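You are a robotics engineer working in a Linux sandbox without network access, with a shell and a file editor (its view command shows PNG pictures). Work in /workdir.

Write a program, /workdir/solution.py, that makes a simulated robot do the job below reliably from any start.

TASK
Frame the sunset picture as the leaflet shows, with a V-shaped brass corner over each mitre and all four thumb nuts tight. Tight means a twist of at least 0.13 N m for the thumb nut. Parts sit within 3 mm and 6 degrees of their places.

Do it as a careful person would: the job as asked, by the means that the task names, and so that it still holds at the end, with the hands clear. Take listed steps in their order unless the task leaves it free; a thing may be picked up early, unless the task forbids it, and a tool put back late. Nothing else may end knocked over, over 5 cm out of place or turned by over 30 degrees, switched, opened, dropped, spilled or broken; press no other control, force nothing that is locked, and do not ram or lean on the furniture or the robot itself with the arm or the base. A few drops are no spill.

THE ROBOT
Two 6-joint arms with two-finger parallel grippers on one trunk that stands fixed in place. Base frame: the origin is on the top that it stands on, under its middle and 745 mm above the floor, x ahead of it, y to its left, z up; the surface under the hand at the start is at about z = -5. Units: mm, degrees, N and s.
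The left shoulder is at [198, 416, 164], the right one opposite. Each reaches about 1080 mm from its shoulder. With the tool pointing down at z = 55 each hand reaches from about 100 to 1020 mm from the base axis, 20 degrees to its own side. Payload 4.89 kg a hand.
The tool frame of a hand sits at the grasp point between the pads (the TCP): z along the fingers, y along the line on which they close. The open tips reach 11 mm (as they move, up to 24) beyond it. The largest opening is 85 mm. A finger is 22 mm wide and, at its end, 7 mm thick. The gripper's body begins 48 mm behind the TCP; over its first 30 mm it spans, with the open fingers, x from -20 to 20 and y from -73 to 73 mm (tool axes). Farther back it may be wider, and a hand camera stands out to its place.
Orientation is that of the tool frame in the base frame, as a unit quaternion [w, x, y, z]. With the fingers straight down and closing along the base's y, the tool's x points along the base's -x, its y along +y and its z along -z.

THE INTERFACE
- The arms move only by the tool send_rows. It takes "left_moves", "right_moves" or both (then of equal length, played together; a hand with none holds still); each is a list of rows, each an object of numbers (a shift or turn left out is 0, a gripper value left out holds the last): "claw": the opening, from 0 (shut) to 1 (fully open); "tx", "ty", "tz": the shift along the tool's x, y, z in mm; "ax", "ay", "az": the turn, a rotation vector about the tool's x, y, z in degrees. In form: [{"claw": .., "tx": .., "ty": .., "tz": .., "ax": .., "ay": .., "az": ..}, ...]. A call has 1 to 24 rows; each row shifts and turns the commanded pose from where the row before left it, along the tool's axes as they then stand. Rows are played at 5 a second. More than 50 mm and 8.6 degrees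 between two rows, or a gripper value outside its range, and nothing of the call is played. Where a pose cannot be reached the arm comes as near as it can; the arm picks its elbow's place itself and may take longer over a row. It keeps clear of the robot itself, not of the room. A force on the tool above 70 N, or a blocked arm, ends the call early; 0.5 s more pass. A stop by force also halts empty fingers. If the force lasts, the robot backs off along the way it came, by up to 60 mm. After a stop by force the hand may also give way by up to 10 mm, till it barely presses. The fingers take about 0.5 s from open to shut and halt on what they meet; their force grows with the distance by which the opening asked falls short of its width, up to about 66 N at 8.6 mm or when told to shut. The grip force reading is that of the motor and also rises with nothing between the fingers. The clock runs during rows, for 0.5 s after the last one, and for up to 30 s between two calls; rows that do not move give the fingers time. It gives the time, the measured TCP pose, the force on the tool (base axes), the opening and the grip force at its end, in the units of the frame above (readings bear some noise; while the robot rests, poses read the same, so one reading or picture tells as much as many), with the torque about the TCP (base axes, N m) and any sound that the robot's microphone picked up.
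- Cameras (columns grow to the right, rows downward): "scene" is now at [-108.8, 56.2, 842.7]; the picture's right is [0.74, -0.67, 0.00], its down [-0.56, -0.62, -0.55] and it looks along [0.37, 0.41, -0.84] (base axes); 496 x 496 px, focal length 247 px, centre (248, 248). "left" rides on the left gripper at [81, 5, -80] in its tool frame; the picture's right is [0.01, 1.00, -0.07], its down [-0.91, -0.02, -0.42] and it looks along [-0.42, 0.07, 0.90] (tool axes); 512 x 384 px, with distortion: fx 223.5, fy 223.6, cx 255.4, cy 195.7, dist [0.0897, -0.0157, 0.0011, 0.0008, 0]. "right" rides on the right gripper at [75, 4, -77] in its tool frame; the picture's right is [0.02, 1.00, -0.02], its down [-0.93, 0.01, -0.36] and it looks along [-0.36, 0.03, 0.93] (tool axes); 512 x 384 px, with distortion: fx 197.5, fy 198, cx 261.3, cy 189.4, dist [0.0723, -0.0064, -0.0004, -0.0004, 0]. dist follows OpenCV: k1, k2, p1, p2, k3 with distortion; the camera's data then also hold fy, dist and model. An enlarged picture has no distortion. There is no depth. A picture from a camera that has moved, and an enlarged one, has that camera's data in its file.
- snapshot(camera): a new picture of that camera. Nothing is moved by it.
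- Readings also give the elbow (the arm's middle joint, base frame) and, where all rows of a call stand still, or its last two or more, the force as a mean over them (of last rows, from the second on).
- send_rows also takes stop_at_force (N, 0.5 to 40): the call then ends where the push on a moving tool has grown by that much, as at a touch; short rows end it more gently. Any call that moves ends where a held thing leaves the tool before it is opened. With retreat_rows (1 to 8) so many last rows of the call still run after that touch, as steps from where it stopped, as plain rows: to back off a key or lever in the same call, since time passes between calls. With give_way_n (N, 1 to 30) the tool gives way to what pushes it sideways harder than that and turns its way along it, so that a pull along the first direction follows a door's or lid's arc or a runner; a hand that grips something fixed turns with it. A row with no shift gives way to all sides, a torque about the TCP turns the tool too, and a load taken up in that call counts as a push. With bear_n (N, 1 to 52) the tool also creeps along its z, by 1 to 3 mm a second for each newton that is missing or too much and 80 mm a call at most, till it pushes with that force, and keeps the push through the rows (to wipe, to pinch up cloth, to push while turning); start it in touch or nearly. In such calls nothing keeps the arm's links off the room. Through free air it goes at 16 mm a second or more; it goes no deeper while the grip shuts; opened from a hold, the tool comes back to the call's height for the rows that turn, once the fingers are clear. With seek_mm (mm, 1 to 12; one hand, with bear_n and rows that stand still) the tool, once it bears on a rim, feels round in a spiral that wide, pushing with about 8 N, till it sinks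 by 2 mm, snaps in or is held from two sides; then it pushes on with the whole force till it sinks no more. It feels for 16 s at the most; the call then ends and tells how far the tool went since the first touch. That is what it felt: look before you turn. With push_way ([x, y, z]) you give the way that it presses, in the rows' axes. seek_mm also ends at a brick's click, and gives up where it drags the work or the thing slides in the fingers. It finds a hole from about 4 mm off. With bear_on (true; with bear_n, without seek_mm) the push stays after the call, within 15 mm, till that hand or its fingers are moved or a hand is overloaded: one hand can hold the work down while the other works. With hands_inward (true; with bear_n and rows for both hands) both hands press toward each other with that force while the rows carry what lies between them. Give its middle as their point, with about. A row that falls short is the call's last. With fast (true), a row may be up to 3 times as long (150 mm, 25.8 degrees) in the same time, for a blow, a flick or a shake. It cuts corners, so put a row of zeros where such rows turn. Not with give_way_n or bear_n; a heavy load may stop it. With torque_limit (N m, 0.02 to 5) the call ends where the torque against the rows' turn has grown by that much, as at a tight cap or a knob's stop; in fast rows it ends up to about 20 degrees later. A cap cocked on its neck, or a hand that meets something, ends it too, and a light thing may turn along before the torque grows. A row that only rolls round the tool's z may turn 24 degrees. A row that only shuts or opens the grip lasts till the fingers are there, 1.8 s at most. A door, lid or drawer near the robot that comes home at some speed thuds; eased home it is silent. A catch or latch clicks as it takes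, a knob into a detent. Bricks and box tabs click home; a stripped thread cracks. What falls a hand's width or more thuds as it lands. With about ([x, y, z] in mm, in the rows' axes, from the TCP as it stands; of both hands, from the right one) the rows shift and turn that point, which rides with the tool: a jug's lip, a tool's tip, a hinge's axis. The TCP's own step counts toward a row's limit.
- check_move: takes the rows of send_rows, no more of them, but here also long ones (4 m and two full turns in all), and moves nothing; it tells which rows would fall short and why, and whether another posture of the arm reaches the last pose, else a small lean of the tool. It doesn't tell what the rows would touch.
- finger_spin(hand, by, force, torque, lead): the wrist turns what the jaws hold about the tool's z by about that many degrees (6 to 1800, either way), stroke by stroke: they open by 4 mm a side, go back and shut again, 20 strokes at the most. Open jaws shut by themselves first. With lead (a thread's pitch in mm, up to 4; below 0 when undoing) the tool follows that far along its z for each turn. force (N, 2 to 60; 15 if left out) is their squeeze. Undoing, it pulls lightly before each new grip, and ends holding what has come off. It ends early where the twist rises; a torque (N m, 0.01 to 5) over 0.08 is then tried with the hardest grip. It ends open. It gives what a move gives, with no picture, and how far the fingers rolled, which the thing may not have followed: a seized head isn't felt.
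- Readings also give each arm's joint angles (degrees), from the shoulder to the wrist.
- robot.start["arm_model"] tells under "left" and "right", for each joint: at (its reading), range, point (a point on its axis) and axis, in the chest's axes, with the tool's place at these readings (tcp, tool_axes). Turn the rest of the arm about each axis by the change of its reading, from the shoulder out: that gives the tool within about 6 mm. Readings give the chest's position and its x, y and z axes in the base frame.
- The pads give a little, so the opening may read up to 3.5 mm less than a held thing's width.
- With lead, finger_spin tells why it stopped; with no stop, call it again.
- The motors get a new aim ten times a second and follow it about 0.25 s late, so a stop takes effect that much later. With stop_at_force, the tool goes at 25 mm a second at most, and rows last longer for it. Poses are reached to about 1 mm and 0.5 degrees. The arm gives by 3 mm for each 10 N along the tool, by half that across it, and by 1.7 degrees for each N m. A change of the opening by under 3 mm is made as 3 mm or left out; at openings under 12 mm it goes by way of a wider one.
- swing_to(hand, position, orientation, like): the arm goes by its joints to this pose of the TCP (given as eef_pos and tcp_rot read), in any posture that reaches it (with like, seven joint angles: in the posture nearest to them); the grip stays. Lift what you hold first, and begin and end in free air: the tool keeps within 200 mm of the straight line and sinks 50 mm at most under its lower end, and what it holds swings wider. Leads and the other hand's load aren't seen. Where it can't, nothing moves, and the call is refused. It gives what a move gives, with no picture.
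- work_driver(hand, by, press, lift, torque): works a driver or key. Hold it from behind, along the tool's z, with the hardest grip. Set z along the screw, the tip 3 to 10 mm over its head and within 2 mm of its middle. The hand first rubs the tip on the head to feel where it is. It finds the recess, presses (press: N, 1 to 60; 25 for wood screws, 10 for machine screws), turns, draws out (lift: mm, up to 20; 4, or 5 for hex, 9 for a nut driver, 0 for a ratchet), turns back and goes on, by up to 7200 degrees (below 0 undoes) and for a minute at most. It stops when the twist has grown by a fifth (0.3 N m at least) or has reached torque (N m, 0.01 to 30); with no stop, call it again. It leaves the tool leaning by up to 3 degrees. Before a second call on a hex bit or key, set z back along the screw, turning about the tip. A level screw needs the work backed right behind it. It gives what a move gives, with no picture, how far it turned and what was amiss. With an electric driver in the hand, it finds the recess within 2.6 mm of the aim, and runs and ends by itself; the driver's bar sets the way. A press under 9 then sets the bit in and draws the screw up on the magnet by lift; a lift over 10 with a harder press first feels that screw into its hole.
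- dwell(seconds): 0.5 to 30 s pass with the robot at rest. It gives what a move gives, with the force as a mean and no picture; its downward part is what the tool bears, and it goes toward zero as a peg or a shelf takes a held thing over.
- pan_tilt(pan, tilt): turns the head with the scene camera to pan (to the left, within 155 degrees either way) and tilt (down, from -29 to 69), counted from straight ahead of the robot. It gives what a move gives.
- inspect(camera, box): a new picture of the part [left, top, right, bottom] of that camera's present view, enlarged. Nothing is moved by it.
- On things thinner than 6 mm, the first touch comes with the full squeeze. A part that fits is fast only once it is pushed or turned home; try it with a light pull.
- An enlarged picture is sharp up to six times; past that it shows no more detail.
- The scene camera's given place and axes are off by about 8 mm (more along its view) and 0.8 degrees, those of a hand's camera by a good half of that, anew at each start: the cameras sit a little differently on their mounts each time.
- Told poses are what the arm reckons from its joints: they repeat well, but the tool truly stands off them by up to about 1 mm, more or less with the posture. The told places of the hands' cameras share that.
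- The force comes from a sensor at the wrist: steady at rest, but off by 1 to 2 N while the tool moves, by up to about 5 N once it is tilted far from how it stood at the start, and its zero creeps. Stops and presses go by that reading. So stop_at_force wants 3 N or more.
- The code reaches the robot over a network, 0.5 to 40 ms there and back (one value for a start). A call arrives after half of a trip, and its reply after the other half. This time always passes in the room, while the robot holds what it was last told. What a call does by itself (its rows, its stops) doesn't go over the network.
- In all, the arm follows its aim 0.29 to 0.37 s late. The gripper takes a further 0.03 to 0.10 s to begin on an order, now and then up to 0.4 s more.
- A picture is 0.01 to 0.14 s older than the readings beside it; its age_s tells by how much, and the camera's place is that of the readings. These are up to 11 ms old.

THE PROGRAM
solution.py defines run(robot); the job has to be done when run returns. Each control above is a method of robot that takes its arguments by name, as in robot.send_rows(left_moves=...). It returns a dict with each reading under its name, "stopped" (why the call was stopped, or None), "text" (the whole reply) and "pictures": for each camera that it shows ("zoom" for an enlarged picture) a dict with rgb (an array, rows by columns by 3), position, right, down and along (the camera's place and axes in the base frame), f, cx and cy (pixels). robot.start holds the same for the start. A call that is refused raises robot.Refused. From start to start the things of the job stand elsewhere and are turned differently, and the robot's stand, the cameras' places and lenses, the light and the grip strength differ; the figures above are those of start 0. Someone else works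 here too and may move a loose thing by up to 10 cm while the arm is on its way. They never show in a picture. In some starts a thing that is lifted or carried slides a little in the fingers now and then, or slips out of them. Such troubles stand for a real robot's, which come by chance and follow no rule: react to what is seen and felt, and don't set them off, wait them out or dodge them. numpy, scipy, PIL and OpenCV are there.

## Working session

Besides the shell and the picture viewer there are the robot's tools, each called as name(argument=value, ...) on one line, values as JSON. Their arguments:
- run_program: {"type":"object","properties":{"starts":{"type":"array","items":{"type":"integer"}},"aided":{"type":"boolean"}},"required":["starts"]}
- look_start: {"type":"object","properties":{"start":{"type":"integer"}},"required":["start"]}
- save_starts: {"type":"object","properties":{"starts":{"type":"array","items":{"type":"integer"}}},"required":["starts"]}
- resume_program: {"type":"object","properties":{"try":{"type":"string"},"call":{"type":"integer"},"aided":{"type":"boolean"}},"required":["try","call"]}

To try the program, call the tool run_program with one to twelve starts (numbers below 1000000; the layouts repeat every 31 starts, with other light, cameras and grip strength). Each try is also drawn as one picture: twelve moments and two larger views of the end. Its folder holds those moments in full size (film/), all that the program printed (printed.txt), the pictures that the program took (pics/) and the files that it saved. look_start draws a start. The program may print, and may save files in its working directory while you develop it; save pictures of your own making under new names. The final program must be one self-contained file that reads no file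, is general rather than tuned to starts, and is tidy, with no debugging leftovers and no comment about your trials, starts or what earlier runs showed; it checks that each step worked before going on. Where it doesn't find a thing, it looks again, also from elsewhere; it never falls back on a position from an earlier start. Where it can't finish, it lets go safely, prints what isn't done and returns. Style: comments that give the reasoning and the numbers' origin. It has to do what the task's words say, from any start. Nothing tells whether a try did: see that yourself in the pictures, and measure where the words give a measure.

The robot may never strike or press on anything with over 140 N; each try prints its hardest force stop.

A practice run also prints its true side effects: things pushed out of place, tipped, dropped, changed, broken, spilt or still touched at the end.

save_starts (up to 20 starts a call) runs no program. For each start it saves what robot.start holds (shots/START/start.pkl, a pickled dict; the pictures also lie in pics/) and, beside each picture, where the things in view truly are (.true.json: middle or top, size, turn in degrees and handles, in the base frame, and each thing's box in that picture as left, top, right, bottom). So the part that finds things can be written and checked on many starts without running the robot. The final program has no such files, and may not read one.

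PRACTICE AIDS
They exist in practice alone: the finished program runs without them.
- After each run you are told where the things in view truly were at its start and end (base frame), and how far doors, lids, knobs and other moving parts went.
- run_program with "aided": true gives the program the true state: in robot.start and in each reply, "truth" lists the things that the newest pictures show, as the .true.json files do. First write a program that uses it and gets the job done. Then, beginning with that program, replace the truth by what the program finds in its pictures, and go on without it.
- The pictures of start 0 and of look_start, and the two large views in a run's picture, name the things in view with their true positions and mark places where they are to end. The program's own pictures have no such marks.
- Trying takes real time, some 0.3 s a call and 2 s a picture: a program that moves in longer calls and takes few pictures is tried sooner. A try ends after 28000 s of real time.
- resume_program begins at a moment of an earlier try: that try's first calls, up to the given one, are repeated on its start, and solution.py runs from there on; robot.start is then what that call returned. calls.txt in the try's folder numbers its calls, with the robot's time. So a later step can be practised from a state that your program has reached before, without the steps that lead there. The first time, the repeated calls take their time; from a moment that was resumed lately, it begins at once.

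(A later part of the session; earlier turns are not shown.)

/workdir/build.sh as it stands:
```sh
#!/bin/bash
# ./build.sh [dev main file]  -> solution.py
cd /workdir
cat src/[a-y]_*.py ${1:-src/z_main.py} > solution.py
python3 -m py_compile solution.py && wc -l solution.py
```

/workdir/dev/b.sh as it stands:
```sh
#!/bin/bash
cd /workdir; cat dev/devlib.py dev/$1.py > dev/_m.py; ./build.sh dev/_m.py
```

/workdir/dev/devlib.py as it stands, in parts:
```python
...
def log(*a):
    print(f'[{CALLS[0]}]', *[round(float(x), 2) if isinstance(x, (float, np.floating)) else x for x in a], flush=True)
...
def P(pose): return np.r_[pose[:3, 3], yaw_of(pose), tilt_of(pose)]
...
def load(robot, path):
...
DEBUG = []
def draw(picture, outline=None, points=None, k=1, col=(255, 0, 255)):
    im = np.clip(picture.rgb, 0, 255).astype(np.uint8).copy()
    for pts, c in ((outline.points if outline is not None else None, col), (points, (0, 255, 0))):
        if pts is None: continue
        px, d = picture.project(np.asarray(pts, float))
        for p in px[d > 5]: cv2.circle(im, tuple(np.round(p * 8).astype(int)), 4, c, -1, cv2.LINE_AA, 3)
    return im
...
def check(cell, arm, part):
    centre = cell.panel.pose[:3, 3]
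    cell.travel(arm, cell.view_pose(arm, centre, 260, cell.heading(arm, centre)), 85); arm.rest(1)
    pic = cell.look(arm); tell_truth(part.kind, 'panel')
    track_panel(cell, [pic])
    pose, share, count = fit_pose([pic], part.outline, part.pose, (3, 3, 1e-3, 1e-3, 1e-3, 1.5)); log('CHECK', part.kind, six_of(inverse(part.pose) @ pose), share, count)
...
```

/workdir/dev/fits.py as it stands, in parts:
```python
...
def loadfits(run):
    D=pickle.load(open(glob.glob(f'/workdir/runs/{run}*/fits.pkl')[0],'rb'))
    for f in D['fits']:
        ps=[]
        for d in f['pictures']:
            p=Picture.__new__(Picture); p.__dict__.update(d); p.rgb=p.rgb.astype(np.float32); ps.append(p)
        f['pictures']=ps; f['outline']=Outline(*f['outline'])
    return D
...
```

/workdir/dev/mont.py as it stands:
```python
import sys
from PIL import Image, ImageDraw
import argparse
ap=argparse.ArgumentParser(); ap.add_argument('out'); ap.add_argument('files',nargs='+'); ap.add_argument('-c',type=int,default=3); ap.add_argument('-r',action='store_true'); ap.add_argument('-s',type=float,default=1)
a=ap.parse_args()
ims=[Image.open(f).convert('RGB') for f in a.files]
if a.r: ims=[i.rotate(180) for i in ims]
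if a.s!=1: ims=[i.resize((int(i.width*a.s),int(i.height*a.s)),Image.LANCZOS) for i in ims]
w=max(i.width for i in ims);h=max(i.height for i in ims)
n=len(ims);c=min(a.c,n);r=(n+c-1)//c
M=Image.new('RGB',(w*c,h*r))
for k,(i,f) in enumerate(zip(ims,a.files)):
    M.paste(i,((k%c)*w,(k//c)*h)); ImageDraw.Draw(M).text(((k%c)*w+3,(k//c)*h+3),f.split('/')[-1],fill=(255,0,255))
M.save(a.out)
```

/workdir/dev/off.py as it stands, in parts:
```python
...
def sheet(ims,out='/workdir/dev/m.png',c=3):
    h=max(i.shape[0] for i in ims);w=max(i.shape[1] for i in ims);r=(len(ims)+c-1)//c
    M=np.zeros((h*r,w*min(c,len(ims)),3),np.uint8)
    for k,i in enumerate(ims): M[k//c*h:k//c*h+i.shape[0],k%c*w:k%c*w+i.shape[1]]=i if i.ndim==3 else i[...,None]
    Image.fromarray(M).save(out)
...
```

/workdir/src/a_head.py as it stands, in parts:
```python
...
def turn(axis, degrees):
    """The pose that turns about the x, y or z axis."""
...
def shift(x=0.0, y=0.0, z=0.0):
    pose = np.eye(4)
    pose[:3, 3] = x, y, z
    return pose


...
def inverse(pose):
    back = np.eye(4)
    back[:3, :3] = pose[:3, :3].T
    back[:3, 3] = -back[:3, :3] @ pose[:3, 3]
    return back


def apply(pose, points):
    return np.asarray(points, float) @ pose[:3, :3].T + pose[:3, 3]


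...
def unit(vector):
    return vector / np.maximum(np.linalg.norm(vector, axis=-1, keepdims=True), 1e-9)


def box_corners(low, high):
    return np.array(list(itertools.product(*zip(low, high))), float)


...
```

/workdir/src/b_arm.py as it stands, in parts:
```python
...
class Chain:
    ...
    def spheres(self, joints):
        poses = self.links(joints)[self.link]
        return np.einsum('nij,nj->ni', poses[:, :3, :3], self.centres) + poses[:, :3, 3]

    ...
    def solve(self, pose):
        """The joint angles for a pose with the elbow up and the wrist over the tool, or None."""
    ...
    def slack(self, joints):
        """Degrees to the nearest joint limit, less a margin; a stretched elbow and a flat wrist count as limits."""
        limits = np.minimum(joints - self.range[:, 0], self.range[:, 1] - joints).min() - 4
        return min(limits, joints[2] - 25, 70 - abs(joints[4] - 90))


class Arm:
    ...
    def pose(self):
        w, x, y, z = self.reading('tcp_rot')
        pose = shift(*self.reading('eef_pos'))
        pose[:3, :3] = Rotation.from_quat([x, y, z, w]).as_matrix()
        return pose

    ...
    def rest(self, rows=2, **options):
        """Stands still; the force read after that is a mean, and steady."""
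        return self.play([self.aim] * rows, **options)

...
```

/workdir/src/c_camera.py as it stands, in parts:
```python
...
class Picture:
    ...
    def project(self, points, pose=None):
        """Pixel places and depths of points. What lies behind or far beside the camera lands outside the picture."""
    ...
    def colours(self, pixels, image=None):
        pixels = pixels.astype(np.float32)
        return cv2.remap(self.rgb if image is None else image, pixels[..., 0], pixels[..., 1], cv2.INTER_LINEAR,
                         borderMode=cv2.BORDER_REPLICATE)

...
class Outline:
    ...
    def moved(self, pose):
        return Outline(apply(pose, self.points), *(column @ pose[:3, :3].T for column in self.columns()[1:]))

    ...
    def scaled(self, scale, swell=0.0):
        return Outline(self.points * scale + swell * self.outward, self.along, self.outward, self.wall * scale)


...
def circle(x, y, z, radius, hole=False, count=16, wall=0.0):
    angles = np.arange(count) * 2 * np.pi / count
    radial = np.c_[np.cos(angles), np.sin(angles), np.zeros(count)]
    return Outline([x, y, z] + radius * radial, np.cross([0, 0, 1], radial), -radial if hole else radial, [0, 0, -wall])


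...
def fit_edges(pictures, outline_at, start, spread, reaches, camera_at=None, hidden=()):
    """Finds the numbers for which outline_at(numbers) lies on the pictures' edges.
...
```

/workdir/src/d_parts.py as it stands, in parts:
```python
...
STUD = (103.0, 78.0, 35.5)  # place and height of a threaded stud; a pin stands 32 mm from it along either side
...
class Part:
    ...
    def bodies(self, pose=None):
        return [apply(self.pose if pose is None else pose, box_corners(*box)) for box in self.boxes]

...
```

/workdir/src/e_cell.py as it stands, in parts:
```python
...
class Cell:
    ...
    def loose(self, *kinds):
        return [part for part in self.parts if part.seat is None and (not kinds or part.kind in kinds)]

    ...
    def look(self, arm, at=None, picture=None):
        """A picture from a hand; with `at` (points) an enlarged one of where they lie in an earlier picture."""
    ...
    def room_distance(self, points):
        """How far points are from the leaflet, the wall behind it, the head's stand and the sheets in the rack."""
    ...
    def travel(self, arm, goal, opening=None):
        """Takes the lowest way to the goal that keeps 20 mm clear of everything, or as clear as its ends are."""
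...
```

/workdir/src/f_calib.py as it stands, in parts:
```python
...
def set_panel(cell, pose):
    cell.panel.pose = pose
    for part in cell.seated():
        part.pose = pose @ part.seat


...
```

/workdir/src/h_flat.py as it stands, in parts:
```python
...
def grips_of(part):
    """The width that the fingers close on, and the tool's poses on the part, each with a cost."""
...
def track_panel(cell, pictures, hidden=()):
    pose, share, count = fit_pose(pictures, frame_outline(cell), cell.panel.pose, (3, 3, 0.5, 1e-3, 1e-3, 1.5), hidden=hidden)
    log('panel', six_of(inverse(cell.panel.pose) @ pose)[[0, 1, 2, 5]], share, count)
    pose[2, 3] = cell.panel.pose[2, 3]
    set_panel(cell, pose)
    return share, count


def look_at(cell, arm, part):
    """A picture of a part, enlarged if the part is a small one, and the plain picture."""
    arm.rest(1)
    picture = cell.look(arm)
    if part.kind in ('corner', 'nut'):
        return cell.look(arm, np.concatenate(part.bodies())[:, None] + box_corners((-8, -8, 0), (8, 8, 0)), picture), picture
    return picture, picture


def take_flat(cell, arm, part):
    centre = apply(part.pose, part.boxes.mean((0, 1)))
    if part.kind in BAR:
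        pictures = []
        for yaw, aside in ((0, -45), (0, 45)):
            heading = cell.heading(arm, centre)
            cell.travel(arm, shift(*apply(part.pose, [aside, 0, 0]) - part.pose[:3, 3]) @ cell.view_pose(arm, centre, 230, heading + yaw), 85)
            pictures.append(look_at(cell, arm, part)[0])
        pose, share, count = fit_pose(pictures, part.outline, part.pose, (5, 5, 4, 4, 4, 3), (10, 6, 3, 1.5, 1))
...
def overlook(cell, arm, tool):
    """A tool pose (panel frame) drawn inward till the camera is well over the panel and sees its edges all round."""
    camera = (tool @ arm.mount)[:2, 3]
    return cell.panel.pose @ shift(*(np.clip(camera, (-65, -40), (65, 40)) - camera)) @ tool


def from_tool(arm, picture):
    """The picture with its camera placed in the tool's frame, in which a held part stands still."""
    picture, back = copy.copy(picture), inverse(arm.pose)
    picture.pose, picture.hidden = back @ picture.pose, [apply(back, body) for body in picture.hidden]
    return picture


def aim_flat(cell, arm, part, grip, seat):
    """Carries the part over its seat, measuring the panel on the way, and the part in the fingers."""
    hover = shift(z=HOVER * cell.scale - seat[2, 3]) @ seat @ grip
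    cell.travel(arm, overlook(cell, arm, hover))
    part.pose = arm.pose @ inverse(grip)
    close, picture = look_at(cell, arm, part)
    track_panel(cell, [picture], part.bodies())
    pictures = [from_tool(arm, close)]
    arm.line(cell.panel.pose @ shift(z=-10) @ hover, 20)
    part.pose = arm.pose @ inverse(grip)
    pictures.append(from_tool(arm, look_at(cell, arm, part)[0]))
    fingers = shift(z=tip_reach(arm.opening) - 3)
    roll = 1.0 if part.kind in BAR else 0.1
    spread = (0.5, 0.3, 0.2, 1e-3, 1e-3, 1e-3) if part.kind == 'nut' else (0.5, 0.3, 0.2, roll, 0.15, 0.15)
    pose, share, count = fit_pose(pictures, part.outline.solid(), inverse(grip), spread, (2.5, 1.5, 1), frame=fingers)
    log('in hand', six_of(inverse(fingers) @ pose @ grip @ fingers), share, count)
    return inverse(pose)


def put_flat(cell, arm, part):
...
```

```bash
cd /workdir; cut -c1-200 runs/019_start27/printed.txt | head -75; python3 dev/fits.py 019_start27 303,312,316,324,337,351 3
```

```text
[218] plan 6.62 [-20.     3.25  40.37  -0.     0.  ] [111.55  -0.     0.   -90.     0.  ]
[221] short rail [ 0.5   0.2  -0.   -0.   -0.   -0.47] 1.0 206
[225] short 0.0 opening 28.1 28.16 76.4 [-0.2 -0.5  0.7]
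[226] opening 28.1 [ 0.1  0.  -1. ]
[229] panel [-0.19  0.07 -0.12 -0.23] 0.98 103
[232] in hand [-0.11 -0.37  0.37 -0.    0.15  0.1 ] 1.0 246
[235] in 4 [ -0.54  -3.83 -18.02   0.11   0.15  -0.12] [ 0.   0.  -0.1] [ 0.01 -0.01  0.  ]
[236] in 3 [ -0.3   -2.74 -18.13   0.11   0.15  -0.24] [ 0.4 -0.6 -0.2] [ 0.07 -0.07  0.01]
[237] in 2 [ -0.26  -1.94 -17.83   0.23   0.03  -0.24] [ 1.6 -0.7 -0.3] [ 0.02 -0.07  0.04]
[238] in 1 [ -0.33  -1.14 -17.83   0.23   0.03  -0.24] [ 1.9 -0.8 -0.5] [ 0.02 -0.07  0.05]
[239] in 0 [ -0.27   0.26 -18.23   0.23   0.03  -0.24] [ 1.6 -1.  -0.2] [ 0.02 -0.1   0.04]
[239] settled [ -0.27   0.26 -18.23   0.23   0.03  -0.24] [ 1.6 -1.  -0.2]
[240] short 3.83 [-0.63  0.18 -3.82 -0.22  0.62 -0.12] [ 0.7 -0.7  1.9]
[241] short 3.83 [-0.64  0.08 -3.82 -0.34  0.5  -0.12] [ 1.2 -1.   1.8]
[242] short 3.63 [-0.63  0.18 -3.62 -0.34  0.5  -0.12] [ 1.8 -1.7 13.8]
[247]    truth frame back panel [340.0, 141.0, 24.0] -93.0 0 [-2.0, 50.0]
[247]    truth short frame rail [345.0, 255.0, 24.0] 178.0 0 [12.0, 36.0]
[247]    truth short frame rail [334.0, 26.0, 28.0] -2.0 2 [12.0, 44.0]
[247] panel [0.49 0.08 0.06 0.07] 0.98 323
[247] CHECK short rail [ 0.97  0.76 -0.   -0.   -0.    0.72] 0.87 52
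[247] SAVED rails
[247] corner [ 213.   -265.24    9.83 -101.      0.  ] [np.float64(-70.5457486800667), np.float64(2.0205257570995614)]
[247] plan 2.02 [-26.48   0.    23.97  -0.     0.  ] [111.55 -84.47  23.83 -90.     0.  ]
[251] corner [ 0.6   0.01  0.   -0.   -0.    0.47] 0.97 151
[253]    TEXT right hand out of reach, approached as far as the arm can: row 5 (row 5: the arm would meet the robot's body; short by 3.0 mm and 0.0 degrees)
[255] short 0.0 opening 0.0 18.95 58.8 [ 0.4  0.  -0.1]
[256] opening 0.0 [0.  0.  0.1]
[260] panel [ 1.25  1.3  -0.01  1.05] 0.97 137
[264] in hand [ 1.4  -0.07  0.2   0.02 -0.03 -0.04] 0.35 234
[265]    settle [-0.39 -0.6  -1.95  0.02  0.31 -0.07] [-0.1  -0.18 -0.6 ]
[266]    settle [ 0.32 -0.12 -0.95 -0.21 -0.26 -0.07] [ 0.08 -0.01 -0.24]
[266] settled [  0.33  -0.11 -18.82  -0.21  -0.26  -0.07] [-0.2  0.   0.1]
[267] short 1.02 [-0.08 -0.11 -1.02 -0.21 -0.15 -0.07] [-0.4 -1.4  5.5]
[272]    truth frame back panel [340.0, 141.0, 24.0] -93.0 0 [-2.0, 50.0]
[272]    truth brass corner [198.0, -243.0, 12.0] 79.0 0 [10.0, 14.0]
[272]    truth brass corner [275.0, -250.0, 12.0] 96.0 0 [10.0, 14.0]
[272]    truth brass corner [357.0, -249.0, 12.0] 92.0 0 [10.0, 14.0]
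[272]    truth brass corner [439.0, -255.0, 12.0] -83.0 0 [10.0, 14.0]
[272] panel [-1.5  -1.35  0.47 -0.96] 0.98 328
[272] CHECK corner [ 0.02 -0.63  0.    0.   -0.    0.04] 0.33 12
[272] SAVED 0
[272] corner [ 295.85 -266.88    9.83  -84.      0.  ] [np.float64(-0.0965512336159155), np.float64(22.93506484540032)]
[272] plan 22.94 [-26.48   0.    23.97  -0.     0.  ] [111.55  84.47  23.83   0.     0.  ]
[276] corner [ 1.25 -0.22 -0.    0.   -0.   -0.33] 0.96 151
[280] short 0.0 opening 19.6 18.95 77.0 [-0.1  0.1  0.5]
[281] opening 19.6 [-0.1 -0.1 -1. ]
[285] panel [ 1.31  0.21  1.04 -0.15] 1.0 155
[289] in hand [-0.41 -0.39 -0.01 -0.03 -0.    0.11] 0.95 260
[290]    settle [ 0.39 -0.69 -1.26 -0.19  0.    0.36] [ 0.17 -0.2  -0.39]
[291]    settle [-0.2  -0.26 -0.06  0.13 -0.17  0.03] [-0.07 -0.07 -0.02]
[291] settled [ -0.2   -0.27 -17.93   0.13  -0.17   0.03] [-0.1 -0.4 -0.5]
[292] short 0.13 [-0.3  -0.36 -0.13 -0.03 -0.    0.03] [-0.4  1.1  3.7]
[297]    truth frame back panel [340.0, 140.0, 24.0] -93.0 0 [-2.0, 50.0]
[297]    truth brass corner [198.0, -243.0, 12.0] 79.0 0 [10.0, 14.0]
[297]    truth brass corner [401.0, 44.0, 38.0] 87.0 0 [36.0, 40.0]
[297]    truth brass corner [357.0, -249.0, 12.0] 92.0 0 [10.0, 14.0]
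[297]    truth brass corner [439.0, -255.0, 12.0] -83.0 0 [10.0, 14.0]
[297] panel [-1.27 -0.59  0.48  0.14] 0.98 326
[297] CHECK corner [ 0.92 -0.25  0.    0.   -0.   -0.31] 0.96 129
[297] SAVED 1
[297] corner [ 376.62 -267.3     9.83  -88.      0.  ] [30.6, 30.6]
[298] plan 30.6 [  0.   -26.48  23.97  90.     0.  ] [-111.55   84.47   23.83   90.      0.  ]
[303] corner [ 0.39 -0.07 -0.    0.   -0.   -0.44] 0.87 151
[307] short 0.0 opening 19.6 18.95 76.9 [ 0.3 -1.4  0.9]
[308] opening 19.6 [ 0.2 -0.3 -0.9]
[312] panel [-1.02  0.67  1.26 -0.05] 1.0 136
[316] in hand [ 0.16  0.01 -0.1  -0.   -0.02  0.02] 0.98 279
[317]    settle [0.27 0.46 0.25 0.08 0.22 0.19] [0.07 0.17 0.01]
[318]    settle [-0.14  0.28  0.05  0.08  0.22  0.28] [-0.06  0.09  0.  ]
[318] settled [ -0.14   0.28 -17.82   0.08   0.22   0.28] [-0.1 -0.2 -0.3]
[319] short 1.62 [ 0.05 -0.03 -1.62 -0.    0.14  0.28] [ 0.6 -0.6  0.5]
[324]    truth frame back panel [340.0, 141.0, 24.0] -93.0 0 [-2.0, 50.0]
[324]    truth brass corner [198.0, -243.0, 12.0] 79.0 0 [10.0, 14.0]
[324]    truth brass corner [401.0, 44.0, 38.0] 87.0 0 [36.0, 40.0]
[324]    truth brass corner [409.0, 231.0, 38.0] 177.0 0 [36.0, 40.0]
```

View /workdir/dev/m.png

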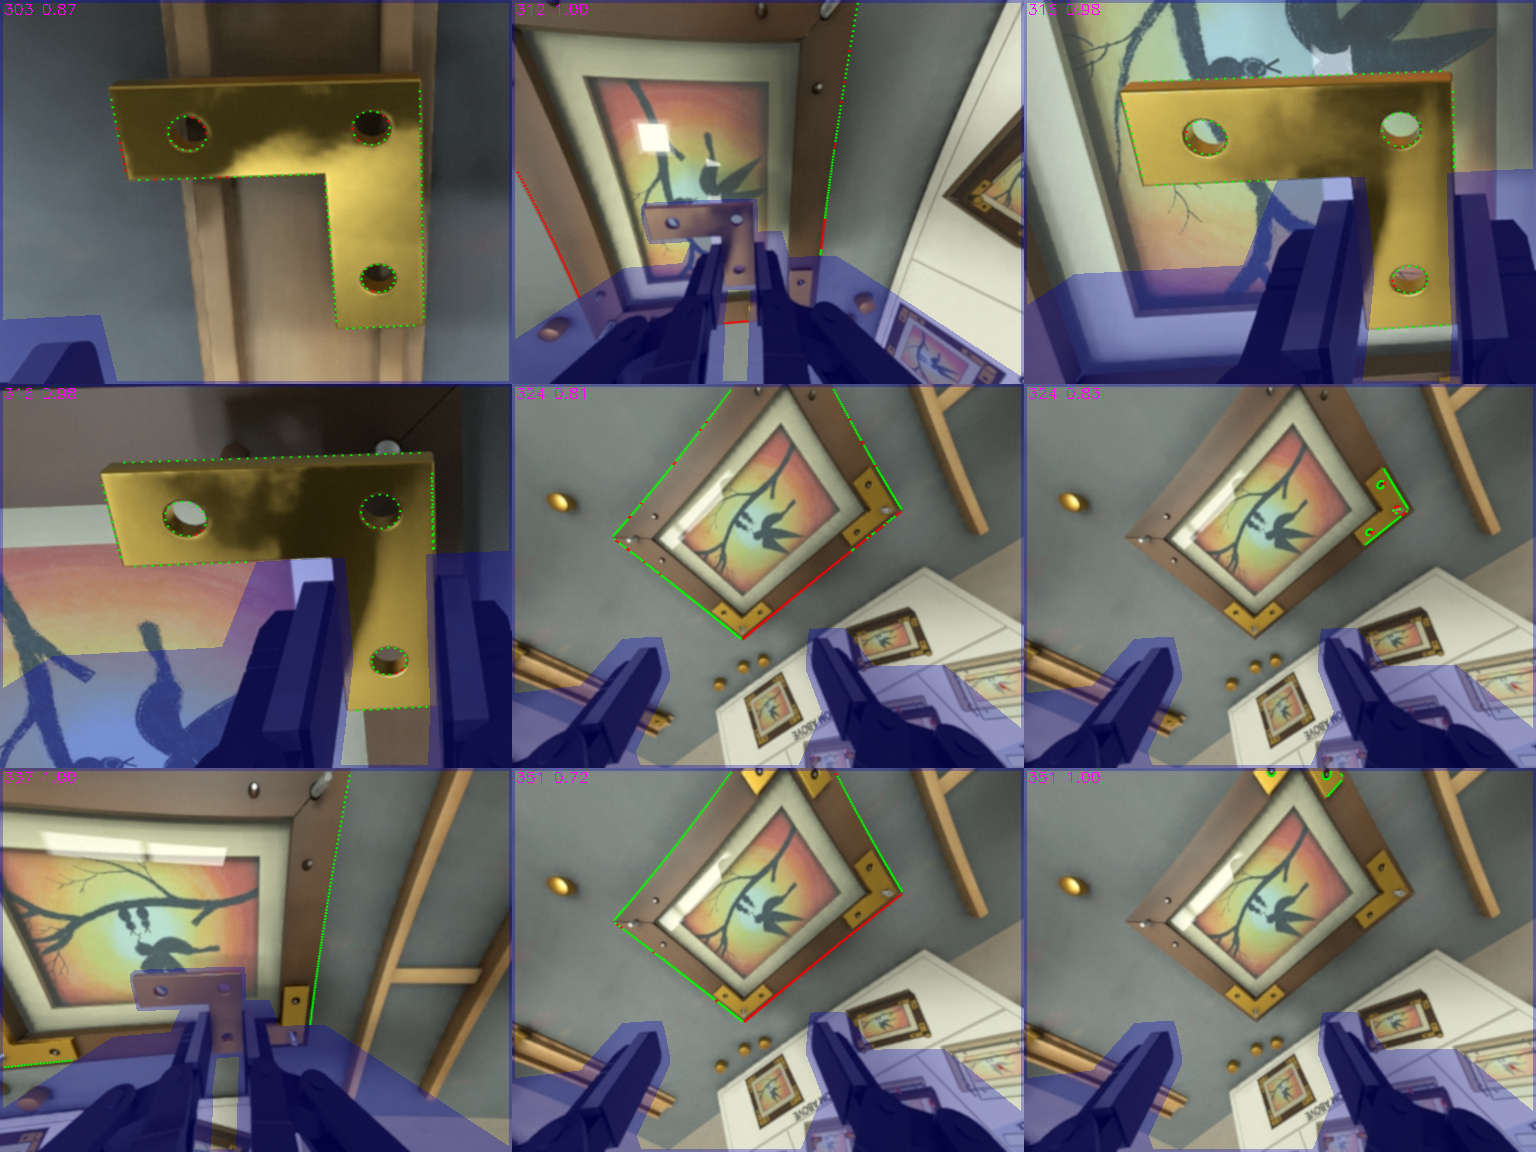

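```bash
cd /workdir; cat > /tmp/t2.py <<'E'
exec(open('/workdir/dev/off.py').read())
class R: start=None
st=pickle.load(open('/workdir/runs/019_start27/state_rails.pkl','rb'))
R.start=st['start']
cell=load(R,'/workdir/runs/019_start27/state_rails.pkl')
part=cell.loose('corner')[0]; cell.part=part
arm=cell.right
def gaps(self,arm,joints):
        centres, radii, link = arm.chain.spheres(joints), arm.chain.radii, arm.chain.link
        other = self.other(arm)
        theirs = other.chain.spheres(other.parking)
        d=self.room_distance(centres)-radii
        g={'room':[round(d[link==k].min()) for k in range(6)],'other':np.min(np.linalg.norm(centres[:, None] - theirs, axis=2) - radii[:, None] - other.chain.radii) - 15,
        'table':np.min((centres[:, 2] - radii)[(link > 0) & (link < 5)]) - self.table - 55}
        for a in (3,4,5):
          for b in (0,1):
            g[f'self{a}{b}']=round(np.min(np.linalg.norm(centres[link == a, None] - centres[link ==b], axis=2)- radii[link == a, None] - radii[link ==b]))
        return g
w,grips=grips_of(part)
for g,c in grips:
  for g in (g,g@turn('z',180)):
    for arm in (cell.right,cell.left):
        j=arm.chain.solve(part.pose@g); print(arm.name,P(part.pose@g),j,None if j is None else (round(arm.chain.slack(j)),gaps(cell,arm,j)))
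print(cell.right.chain.points,cell.right.chain.range)
E
python3 /tmp/t2.py; ls runs/019_start27/film | head -20
```

```text
right [ 218.05 -239.25   33.8  -101.      0.  ] [ 14.94 -25.59 159.43 133.84  90.   -64.06] (1, {'room': [169, 199, 224, 231, 231, 212], 'other': np.float64(401.2900032150287), 'table': np.float64(59.49614171620556), 'self30': 28, 'self31': 44, 'self40': 47, 'self41': 44, 'self50': 67, 'self51': 91})
left [ 218.05 -239.25   33.8  -101.      0.  ] [ 65.13  35.86  90.56 126.41  90.   144.13] (27, {'room': [256, 92, 69, 183, 183, 212], 'other': np.float64(-69.56841893049325), 'table': np.float64(59.49614171620556), 'self30': 464, 'self31': 298, 'self40': 472, 'self41': 298, 'self50': 554, 'self51': 373})
right [ 218.05 -239.25   33.8    79.      0.  ] [ 14.94 -25.59 159.43 133.84  90.   115.94] (1, {'room': [169, 199, 224, 231, 231, 209], 'other': np.float64(383.16464327841044), 'table': np.float64(59.49614171620553), 'self30': 28, 'self31': 44, 'self40': 47, 'self41': 44, 'self50': 80, 'self51': 91})
left [ 218.05 -239.25   33.8    79.      0.  ] [ 65.12  35.87  90.55 126.41  90.   -35.88] (66, {'room': [256, 92, 69, 183, 183, 209], 'other': np.float64(-24.74672089363429), 'table': np.float64(59.49614171620556), 'self30': 464, 'self31': 298, 'self40': 472, 'self41': 298, 'self50': 505, 'self51': 373})
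right [ 187.01 -260.19   33.8   -11.      0.  ] None None
left [ 187.01 -260.19   33.8   -11.      0.  ] [  68.27   37.43   87.73  125.16   90.   -122.73] (48, {'room': [264, 78, 56, 174, 174, 215], 'other': np.float64(-50.2816643484895), 'table': np.float64(59.49614171620553), 'self30': 478, 'self31': 298, 'self40': 486, 'self41': 298, 'self50': 555, 'self51': 374})
right [ 187.01 -260.19   33.8   169.      0.  ] None None
left [ 187.01 -260.19   33.8   169.      0.  ] [ 68.26  37.42  87.76 125.17  90.    57.26] (63, {'room': [264, 78, 56, 174, 174, 191], 'other': np.float64(-50.170808709618214), 'table': np.float64(59.49614171620556), 'self30': 478, 'self31': 298, 'self40': 486, 'self41': 298, 'self50': 537, 'self51': 374})
[[  60.1 -420.1  164.1]
 [  52.5 -282.3  164.1]
 [ 107.4 -410.5  586.4]
 [ 498.6 -388.7  572.9]
 [ 491.6 -261.9  572.9]
 [ 591.4 -256.4  472.8]] [[-170.  170.]
 [ -95.  112.]
 [   2.  164.]
 [ -66.  273.]
 [-170.  170.]
 [-175.  175.]]
00_288s.png
01_304s.png
02_321s.png
03_338s.png
04_356s.png
05_375s.png
06_375s.png
07_396s.png
08_422s.png
09_445s.png
10_470s.png
11_486s.png
```

View /workdir/runs/019_start27/film.png

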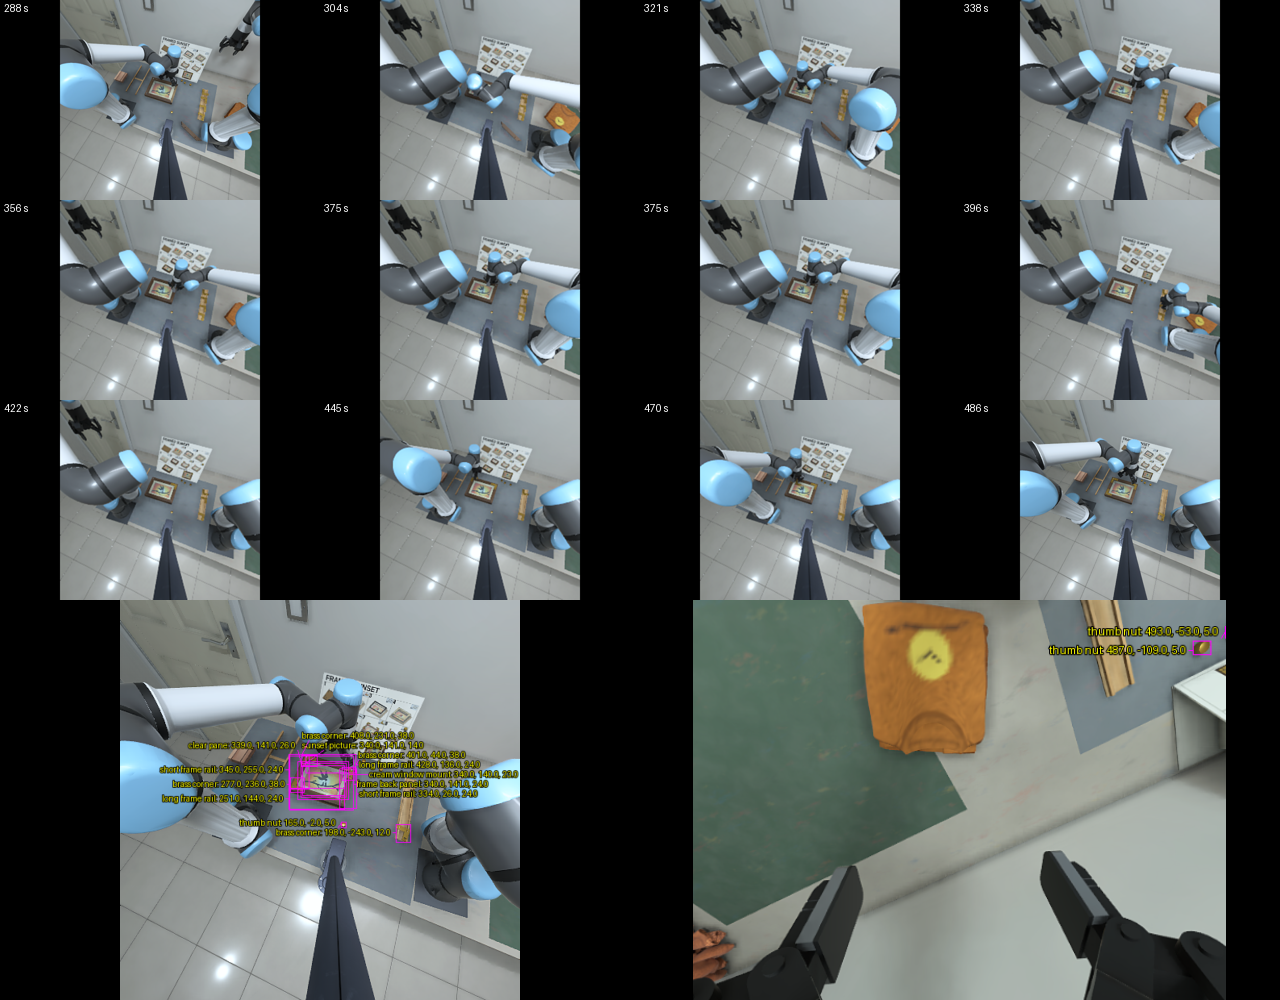

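```bash
cd /workdir
python3 - <<'E'
p='/workdir/src/h_flat.py'; t=open(p).read()
t=t.replace('''def from_tool(''','''def find_stud(cell, arm, place):
    """Where a stud's tip is, from straight above it: errors in heights then don't matter. None if it doesn't show."""
    s = cell.scale
    tip = apply(cell.panel.pose, [*place, STUD[2] * s])
    arm.rest(1)
    picture = cell.look(arm)
    zoom = cell.look(arm, tip, picture)
    steps = np.arange(-9, 9.01, 0.1)
    grid = tip + np.stack([*np.meshgrid(steps, steps), np.zeros((len(steps),) * 2)], -1)
    image = zoom.colours(zoom.project(grid)[0])
    DEBUG.append(image)
    grey = cv2.GaussianBlur(np.log(image.mean(2) + 20), (0, 0), 1.5)
    gx, gy = cv2.Sobel(grey, -1, 1, 0), cv2.Sobel(grey, -1, 0, 1)
    gain = 1 / (np.hypot(gx, gy) + 0.1)
    score = 0
    for radius in (1.5 * s, 2.5 * s):
        for angle in np.arange(32) * np.pi / 16:
            c, d = np.cos(angle), np.sin(angle)
            radial = (np.abs(gx * c + gy * d) - np.abs(gy * c - gx * d)) * gain
            score = score + np.roll(radial, (-round(10 * radius * d), -round(10 * radius * c)), (0, 1)) / 64
    score = cv2.GaussianBlur(score, (0, 0), 1)[40:-40, 40:-40]
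    row, column = np.unravel_index(score.argmax(), score.shape)
    log('stud', grid[40 + row, 40 + column] - tip, score.max())
    return grid[40 + row, 40 + column], picture


def from_tool(''')
t=t.replace('''    cell.travel(arm, overlook(cell, arm, hover))
    part.pose = arm.pose @ inverse(grip)
    close, picture = look_at(cell, arm, part)
    track_panel(cell, [picture], part.bodies())
    pictures = [from_tool(arm, close)]
''','''    if part.kind in ('corner', 'nut'):
        cell.travel(arm, cell.panel.pose @ shift(*seat[:2, 3] - (hover @ arm.mount)[:2, 3]) @ hover)
        tip, picture = find_stud(cell, arm, seat[:2, 3])
        set_panel(cell, shift(*(tip - apply(cell.panel.pose, seat[:3, 3]))[:2]) @ cell.panel.pose)
        part.pose = arm.pose @ inverse(grip)
        close = cell.look(arm, np.concatenate(part.bodies())[:, None] + box_corners((-8, -8, 0), (8, 8, 0)), picture)
    else:
        cell.travel(arm, overlook(cell, arm, hover))
        part.pose = arm.pose @ inverse(grip)
        close, picture = look_at(cell, arm, part)
        track_panel(cell, [picture], part.bodies())
    pictures = [from_tool(arm, close)]
''')
open(p,'w').write(t)
E
cat > dev/m2.py <<'E'
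@guarded
def run(robot):
    cell=load(robot,'/workdir/runs/019_start27/state_3.pkl')
    arm=cell.left
    c=[p for p in cell.parts if p.kind=='corner'][0]
    n=Part('nut',np.eye(4),cell.scale); n.seat=c.seat; cell.parts.append(n)
    part=cell.loose('nut')[0]; cell.part=part
    put_flat(cell,arm,part)
    check(cell,arm,part)
E
dev/b.sh m2
```

```text
1330 solution.py
```

resume_program(try="019_start27", call=351, aided=true)

```text
start 27: the program ran to its end; ended at 537 s after 30 calls; force stops 0; side effects: none; picture: runs/020_start27/film.png
truly, at the start (base frame, mm): frame back panel middle [340.0, 141.0, 24.0], turned -92.0 degrees; sunset picture middle [375.0, 596.0, 86.0], turned -5.0 degrees; black spacer middle [305.0, 403.0, 13.0], turned -93.0 degrees; cream window mount middle [495.0, 402.0, 12.0], turned -90.0 degrees; clear pane middle [371.0, 548.0, 86.0], turned -5.0 degrees; long frame rail middle [339.0, -29.0, 10.0], turned -6.0 degrees; short frame rail middle [307.0, -150.0, 10.0], turned -10.0 degrees; long frame rail middle [329.0, -95.0, 10.0], turned -7.0 degrees; short frame rail middle [47.0, -178.0, 10.0], turned 61.0 degrees; brass corner middle [198.0, -243.0, 12.0], turned 79.0 degrees; brass corner middle [275.0, -250.0, 12.0], turned 96.0 degrees; brass corner middle [357.0, -249.0, 12.0], turned 92.0 degrees; brass corner middle [439.0, -255.0, 12.0], turned -83.0 degrees; thumb nut middle [165.0, -2.0, 5.0], turned 77.0 degrees; thumb nut middle [509.0, -19.0, 5.0], turned -178.0 degrees; thumb nut middle [493.0, -53.0, 5.0], turned 61.0 degrees
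truly, at the end (base frame, mm): frame back panel middle [340.0, 141.0, 24.0], turned -92.0 degrees; sunset picture middle [340.0, 141.0, 14.0], turned -93.0 degrees; cream window mount middle [340.0, 140.0, 23.0], turned -92.0 degrees; clear pane middle [339.0, 141.0, 26.0], turned -93.0 degrees; long frame rail middle [428.0, 136.0, 24.0], turned 88.0 degrees; short frame rail middle [345.0, 255.0, 24.0], turned 178.0 degrees; long frame rail middle [251.0, 144.0, 24.0], turned -92.0 degrees; short frame rail middle [334.0, 26.0, 24.0], turned -2.0 degrees; brass corner middle [198.0, -243.0, 12.0], turned 79.0 degrees; brass corner middle [401.0, 44.0, 38.0], turned 88.0 degrees; brass corner middle [408.0, 231.0, 38.0], turned 177.0 degrees; brass corner middle [277.0, 236.0, 38.0], turned -93.0 degrees; thumb nut middle [424.0, -69.0, 7.0], turned -117.0 degrees; thumb nut middle [509.0, -19.0, 5.0], turned -178.0 degrees; thumb nut middle [493.0, -53.0, 5.0], turned 61.0 degrees; thumb nut middle [487.0, -109.0, 5.0], turned -21.0 degrees
[351] plan 30.6 [  0.    0.   28.2 180.    0. ] [111.55  84.47  28.16   0.     0.  ]
[355] nut [-3.23 -0.58 -0.    0.   -0.   -0.  ] 0.68 22
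[359] short 0.0 opening 20.4 20.58 77.0 [ 0.1 -0.4  0.1]
[360] opening 20.4 [ 0.5  0.3 -0.5]
[365] stud [0.4 0.2 0. ] 0.57
[370] in hand [ 0.07 -0.16  0.03 -0.   -0.    0.  ] 0.48 46
[371]    settle [-0.4  -0.38 -0.57  0.    0.    0.23] [-0.12 -0.11 -0.2 ]
[372]    settle [ 0.53  0.28 -0.07  0.16 -0.    0.23] [ 0.1   0.06 -0.  ]
[373]    settle [ 0.04  0.4   0.43  0.16 -0.   -0.25] [0.02 0.05 0.1 ]
[373] settled [  0.04   0.4  -13.11   0.16  -0.    -0.25] [ 0.4 -0.1  0.2]
[375] short 10.31 [  0.14   0.49 -10.31   0.16  -0.    -0.25] [ 0.2 -0.1  0.6]
[375] SAVED nut_on
[376] 360 [ -0.16   0.41  -6.81  -0.    -0.18 -90.18] {'stopped': 'the grip shut on nothing', 'time': 533.0, 'left_eef_pos': [419.8, 24.9, 75.4], 'left_tcp_rot': [0.001, 0.019, 1.0, -0.001], 'left_force': [0.7, -0.1, 0.4], 'left_mean force': [0.79, -0.19, 0.7], 'left_wrist_torque': [0.02, 0.14, -0.02], 'left_opening': 0.0, 'left_grip_force': 61.4, 'left_joint angles': [33.1, 16.2, 0.0, 114.3, 130.7, 90.0, 30.9], 'left_elbow': [156.1, 348.9, 572.1], 'fingers rolled': 90.0, 'strokes': 2}
[376] time: 533.0
left_eef_pos: [419.8, 24.9, 75.4]
left_tcp_rot: [0.001, 0.019, 1.0, -0.001]
left_force: [0.7, -0.1, 0.4]
left_mean force: [0.79, -0.19, 0.7]
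left_wrist_torque: [0.02, 0.14, -0.02]
left_opening: 0.0
left_grip_force: 61.4
left_joint angles: [33.1, 16.2, 0.0, 114.3, 130.7, 90.0, 30.9]
left_
[377]    truth thumb nut [424.0, -69.0, 7.0] -117.0 82 [-7.0, 22.0]
[377]    truth thumb nut [509.0, -19.0, 5.0] -178.0 0 [-2.0, 12.0]
[377]    truth thumb nut [493.0, -53.0, 5.0] 61.0 0 [-2.0, 12.0]
[377]    truth thumb nut [487.0, -109.0, 5.0] -21.0 0 [-2.0, 12.0]
[381]    truth frame back panel [340.0, 141.0, 24.0] -92.0 0 [-2.0, 50.0]
[381]    truth thumb nut [424.0, -69.0, 7.0] -117.0 82 [-7.0, 22.0]
[381]    truth thumb nut [509.0, -19.0, 5.0] -178.0 0 [-2.0, 12.0]
[381]    truth thumb nut [493.0, -53.0, 5.0] 61.0 0 [-2.0, 12.0]
[381]    truth thumb nut [487.0, -109.0, 5.0] -21.0 0 [-2.0, 12.0]
[381] panel [ 0.19 -0.46  0.79 -0.04] 0.72 360
[381] CHECK nut [-3.44 -2.03 -0.    0.   -0.   -0.  ] 0.55 22
```

```bash
cd /workdir; ls runs/020_start27/pics; python3 dev/mont.py dev/m.png runs/020_start27/pics/*.png -c 4 -s 0.8; python3 - <<'E'
import pickle,numpy as np
from PIL import Image
D=pickle.load(open('/workdir/runs/020_start27/fits.pkl','rb')) if 0 else None
E
```

```text
406_left.json
406_left.png
409_left.json
409_left.png
410_zoom.json
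410_zoom.png
420_left.json
420_left.png
421_zoom.json
421_zoom.png
422_zoom.json
422_zoom.png
425_left.json
425_left.png
426_zoom.json
426_zoom.png
434_left.json
434_left.png
438_left.json
438_left.png
```

View /workdir/dev/m.png

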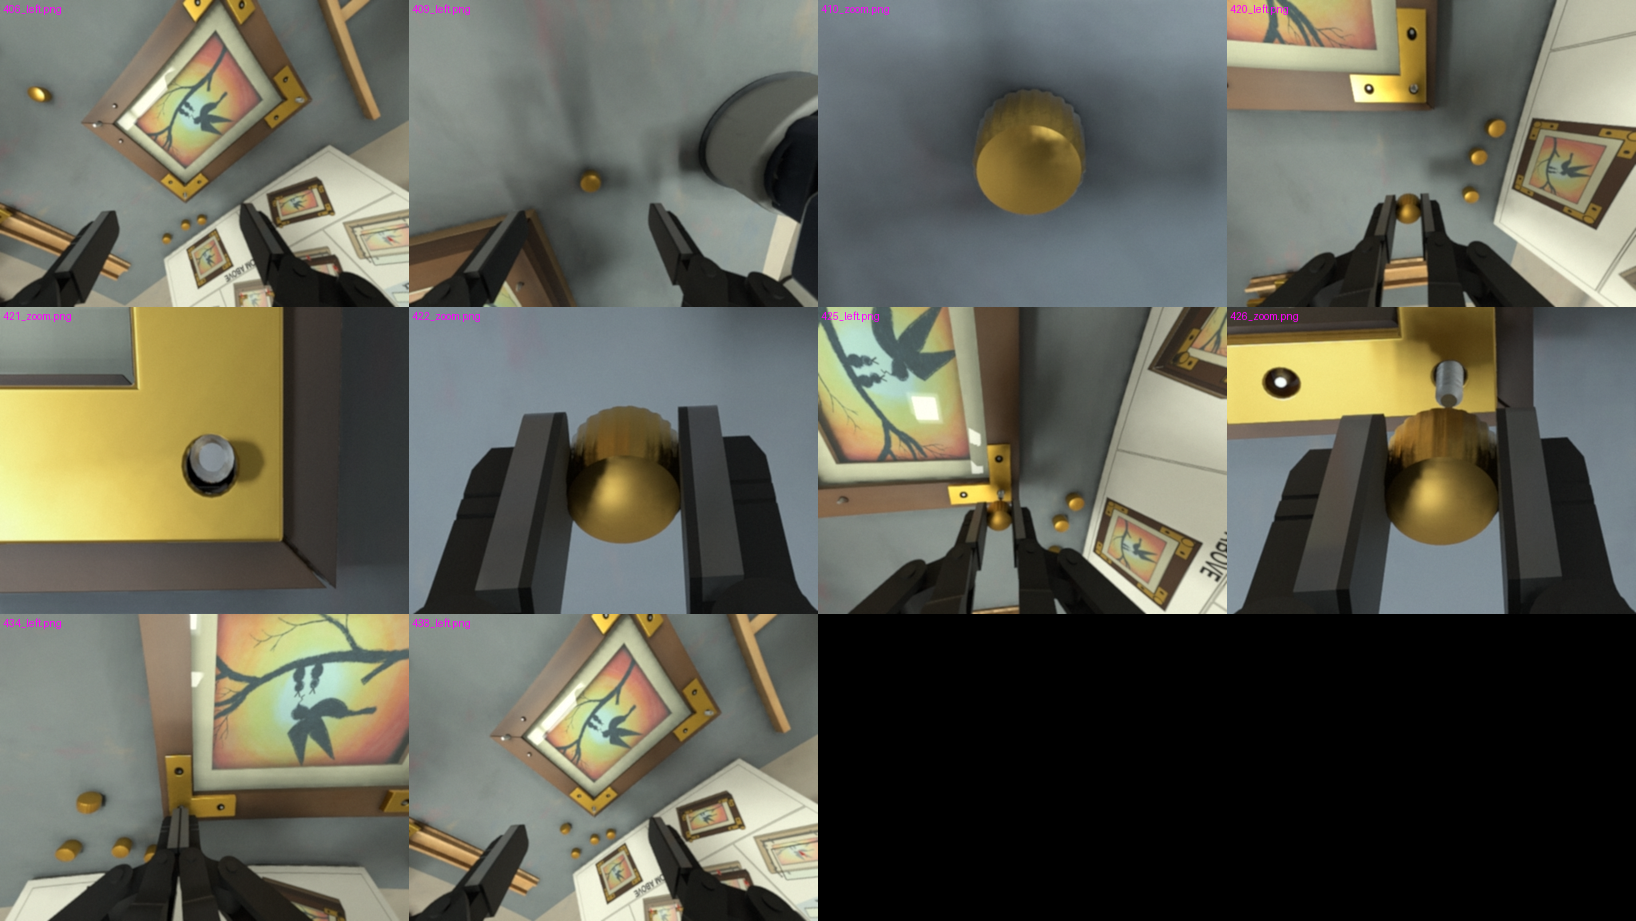

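```bash
cd /workdir; python3 dev/fits.py 020_start27 355,370 3
```

```text
(no output)
```

View /workdir/dev/m.png

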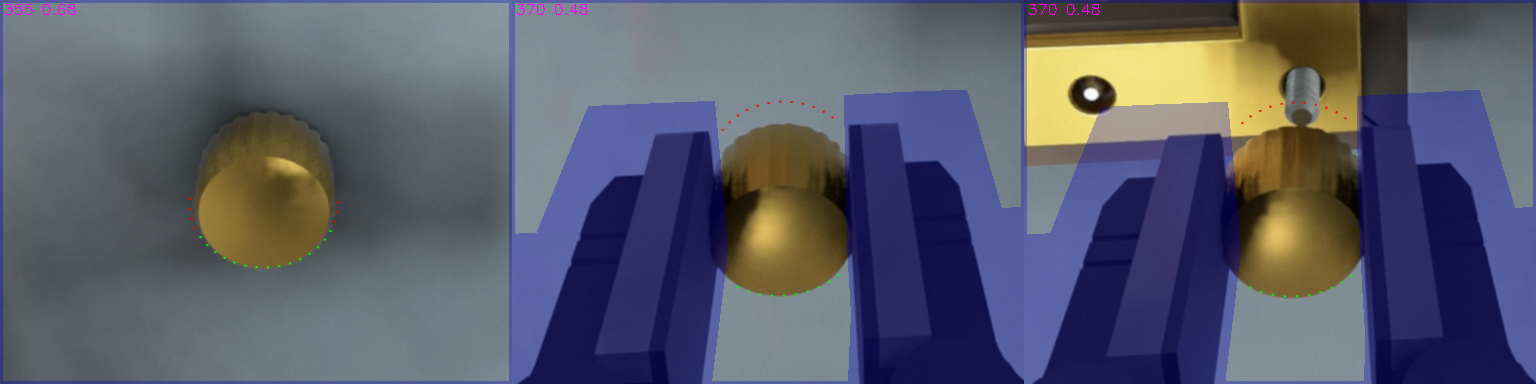

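```bash
cd /workdir; cat > /tmp/t3.py <<'E'
import sys; sys.argv=['x']
src=open('/workdir/dev/fits.py').read().split("if __name__")[0]; exec(src)
D=loadfits('020_start27'); F={}
for f in D['fits']: F.setdefault(f['call'],[]).append(f)
s=1.083
ims=[]
for f,p,base in ((F[355][0],F[355][0]['pictures'][0],F[355][0]['pose']),(F[370][0],F[370][0]['pictures'][0],F[370][0]['pose'])):
    p.hidden=[]
    cam=apply(inverse(base),p.place); print('cam',cam)
    def outl(n):
        rim=circle(0,0,n[3],n[2],count=60); foot=circle(0,0,0,n[4],count=60)
        d=unit(cam[:2]); 
        k=rim.outward[:,:2]@d; 
        keep=(k<(0.2 if f['call']==355 else -0.5))|(k>0.6)
        return (rim[keep]+foot[(foot.outward[:,:2]@d>(0.3 if f['call']==355 else 0.6))]).scaled(s).moved(base@shift(n[0],n[1]))
    x0=unit(cam[:2])*(0 if f['call']==355 else -3)
    n,share,c=fit_edges([p],outl,[*x0,8.6,11,9.3],[2,2,1,2,.5],(2,1,.6,.4))
    print(n,share,c); ims.append(draw(p,outl(n),k=1.5))
sheet(ims,c=2)
E
python3 /tmp/t3.py
```

```text
cam [-80.13   6.9  138.24]
[-0.07 -0.82  8.62 10.85  9.44] 0.9473684210526315 76
cam [-80.5    6.79 103.13]
[ 3.39 -0.28  8.59 11.27  9.26] 0.9464285714285714 56
```

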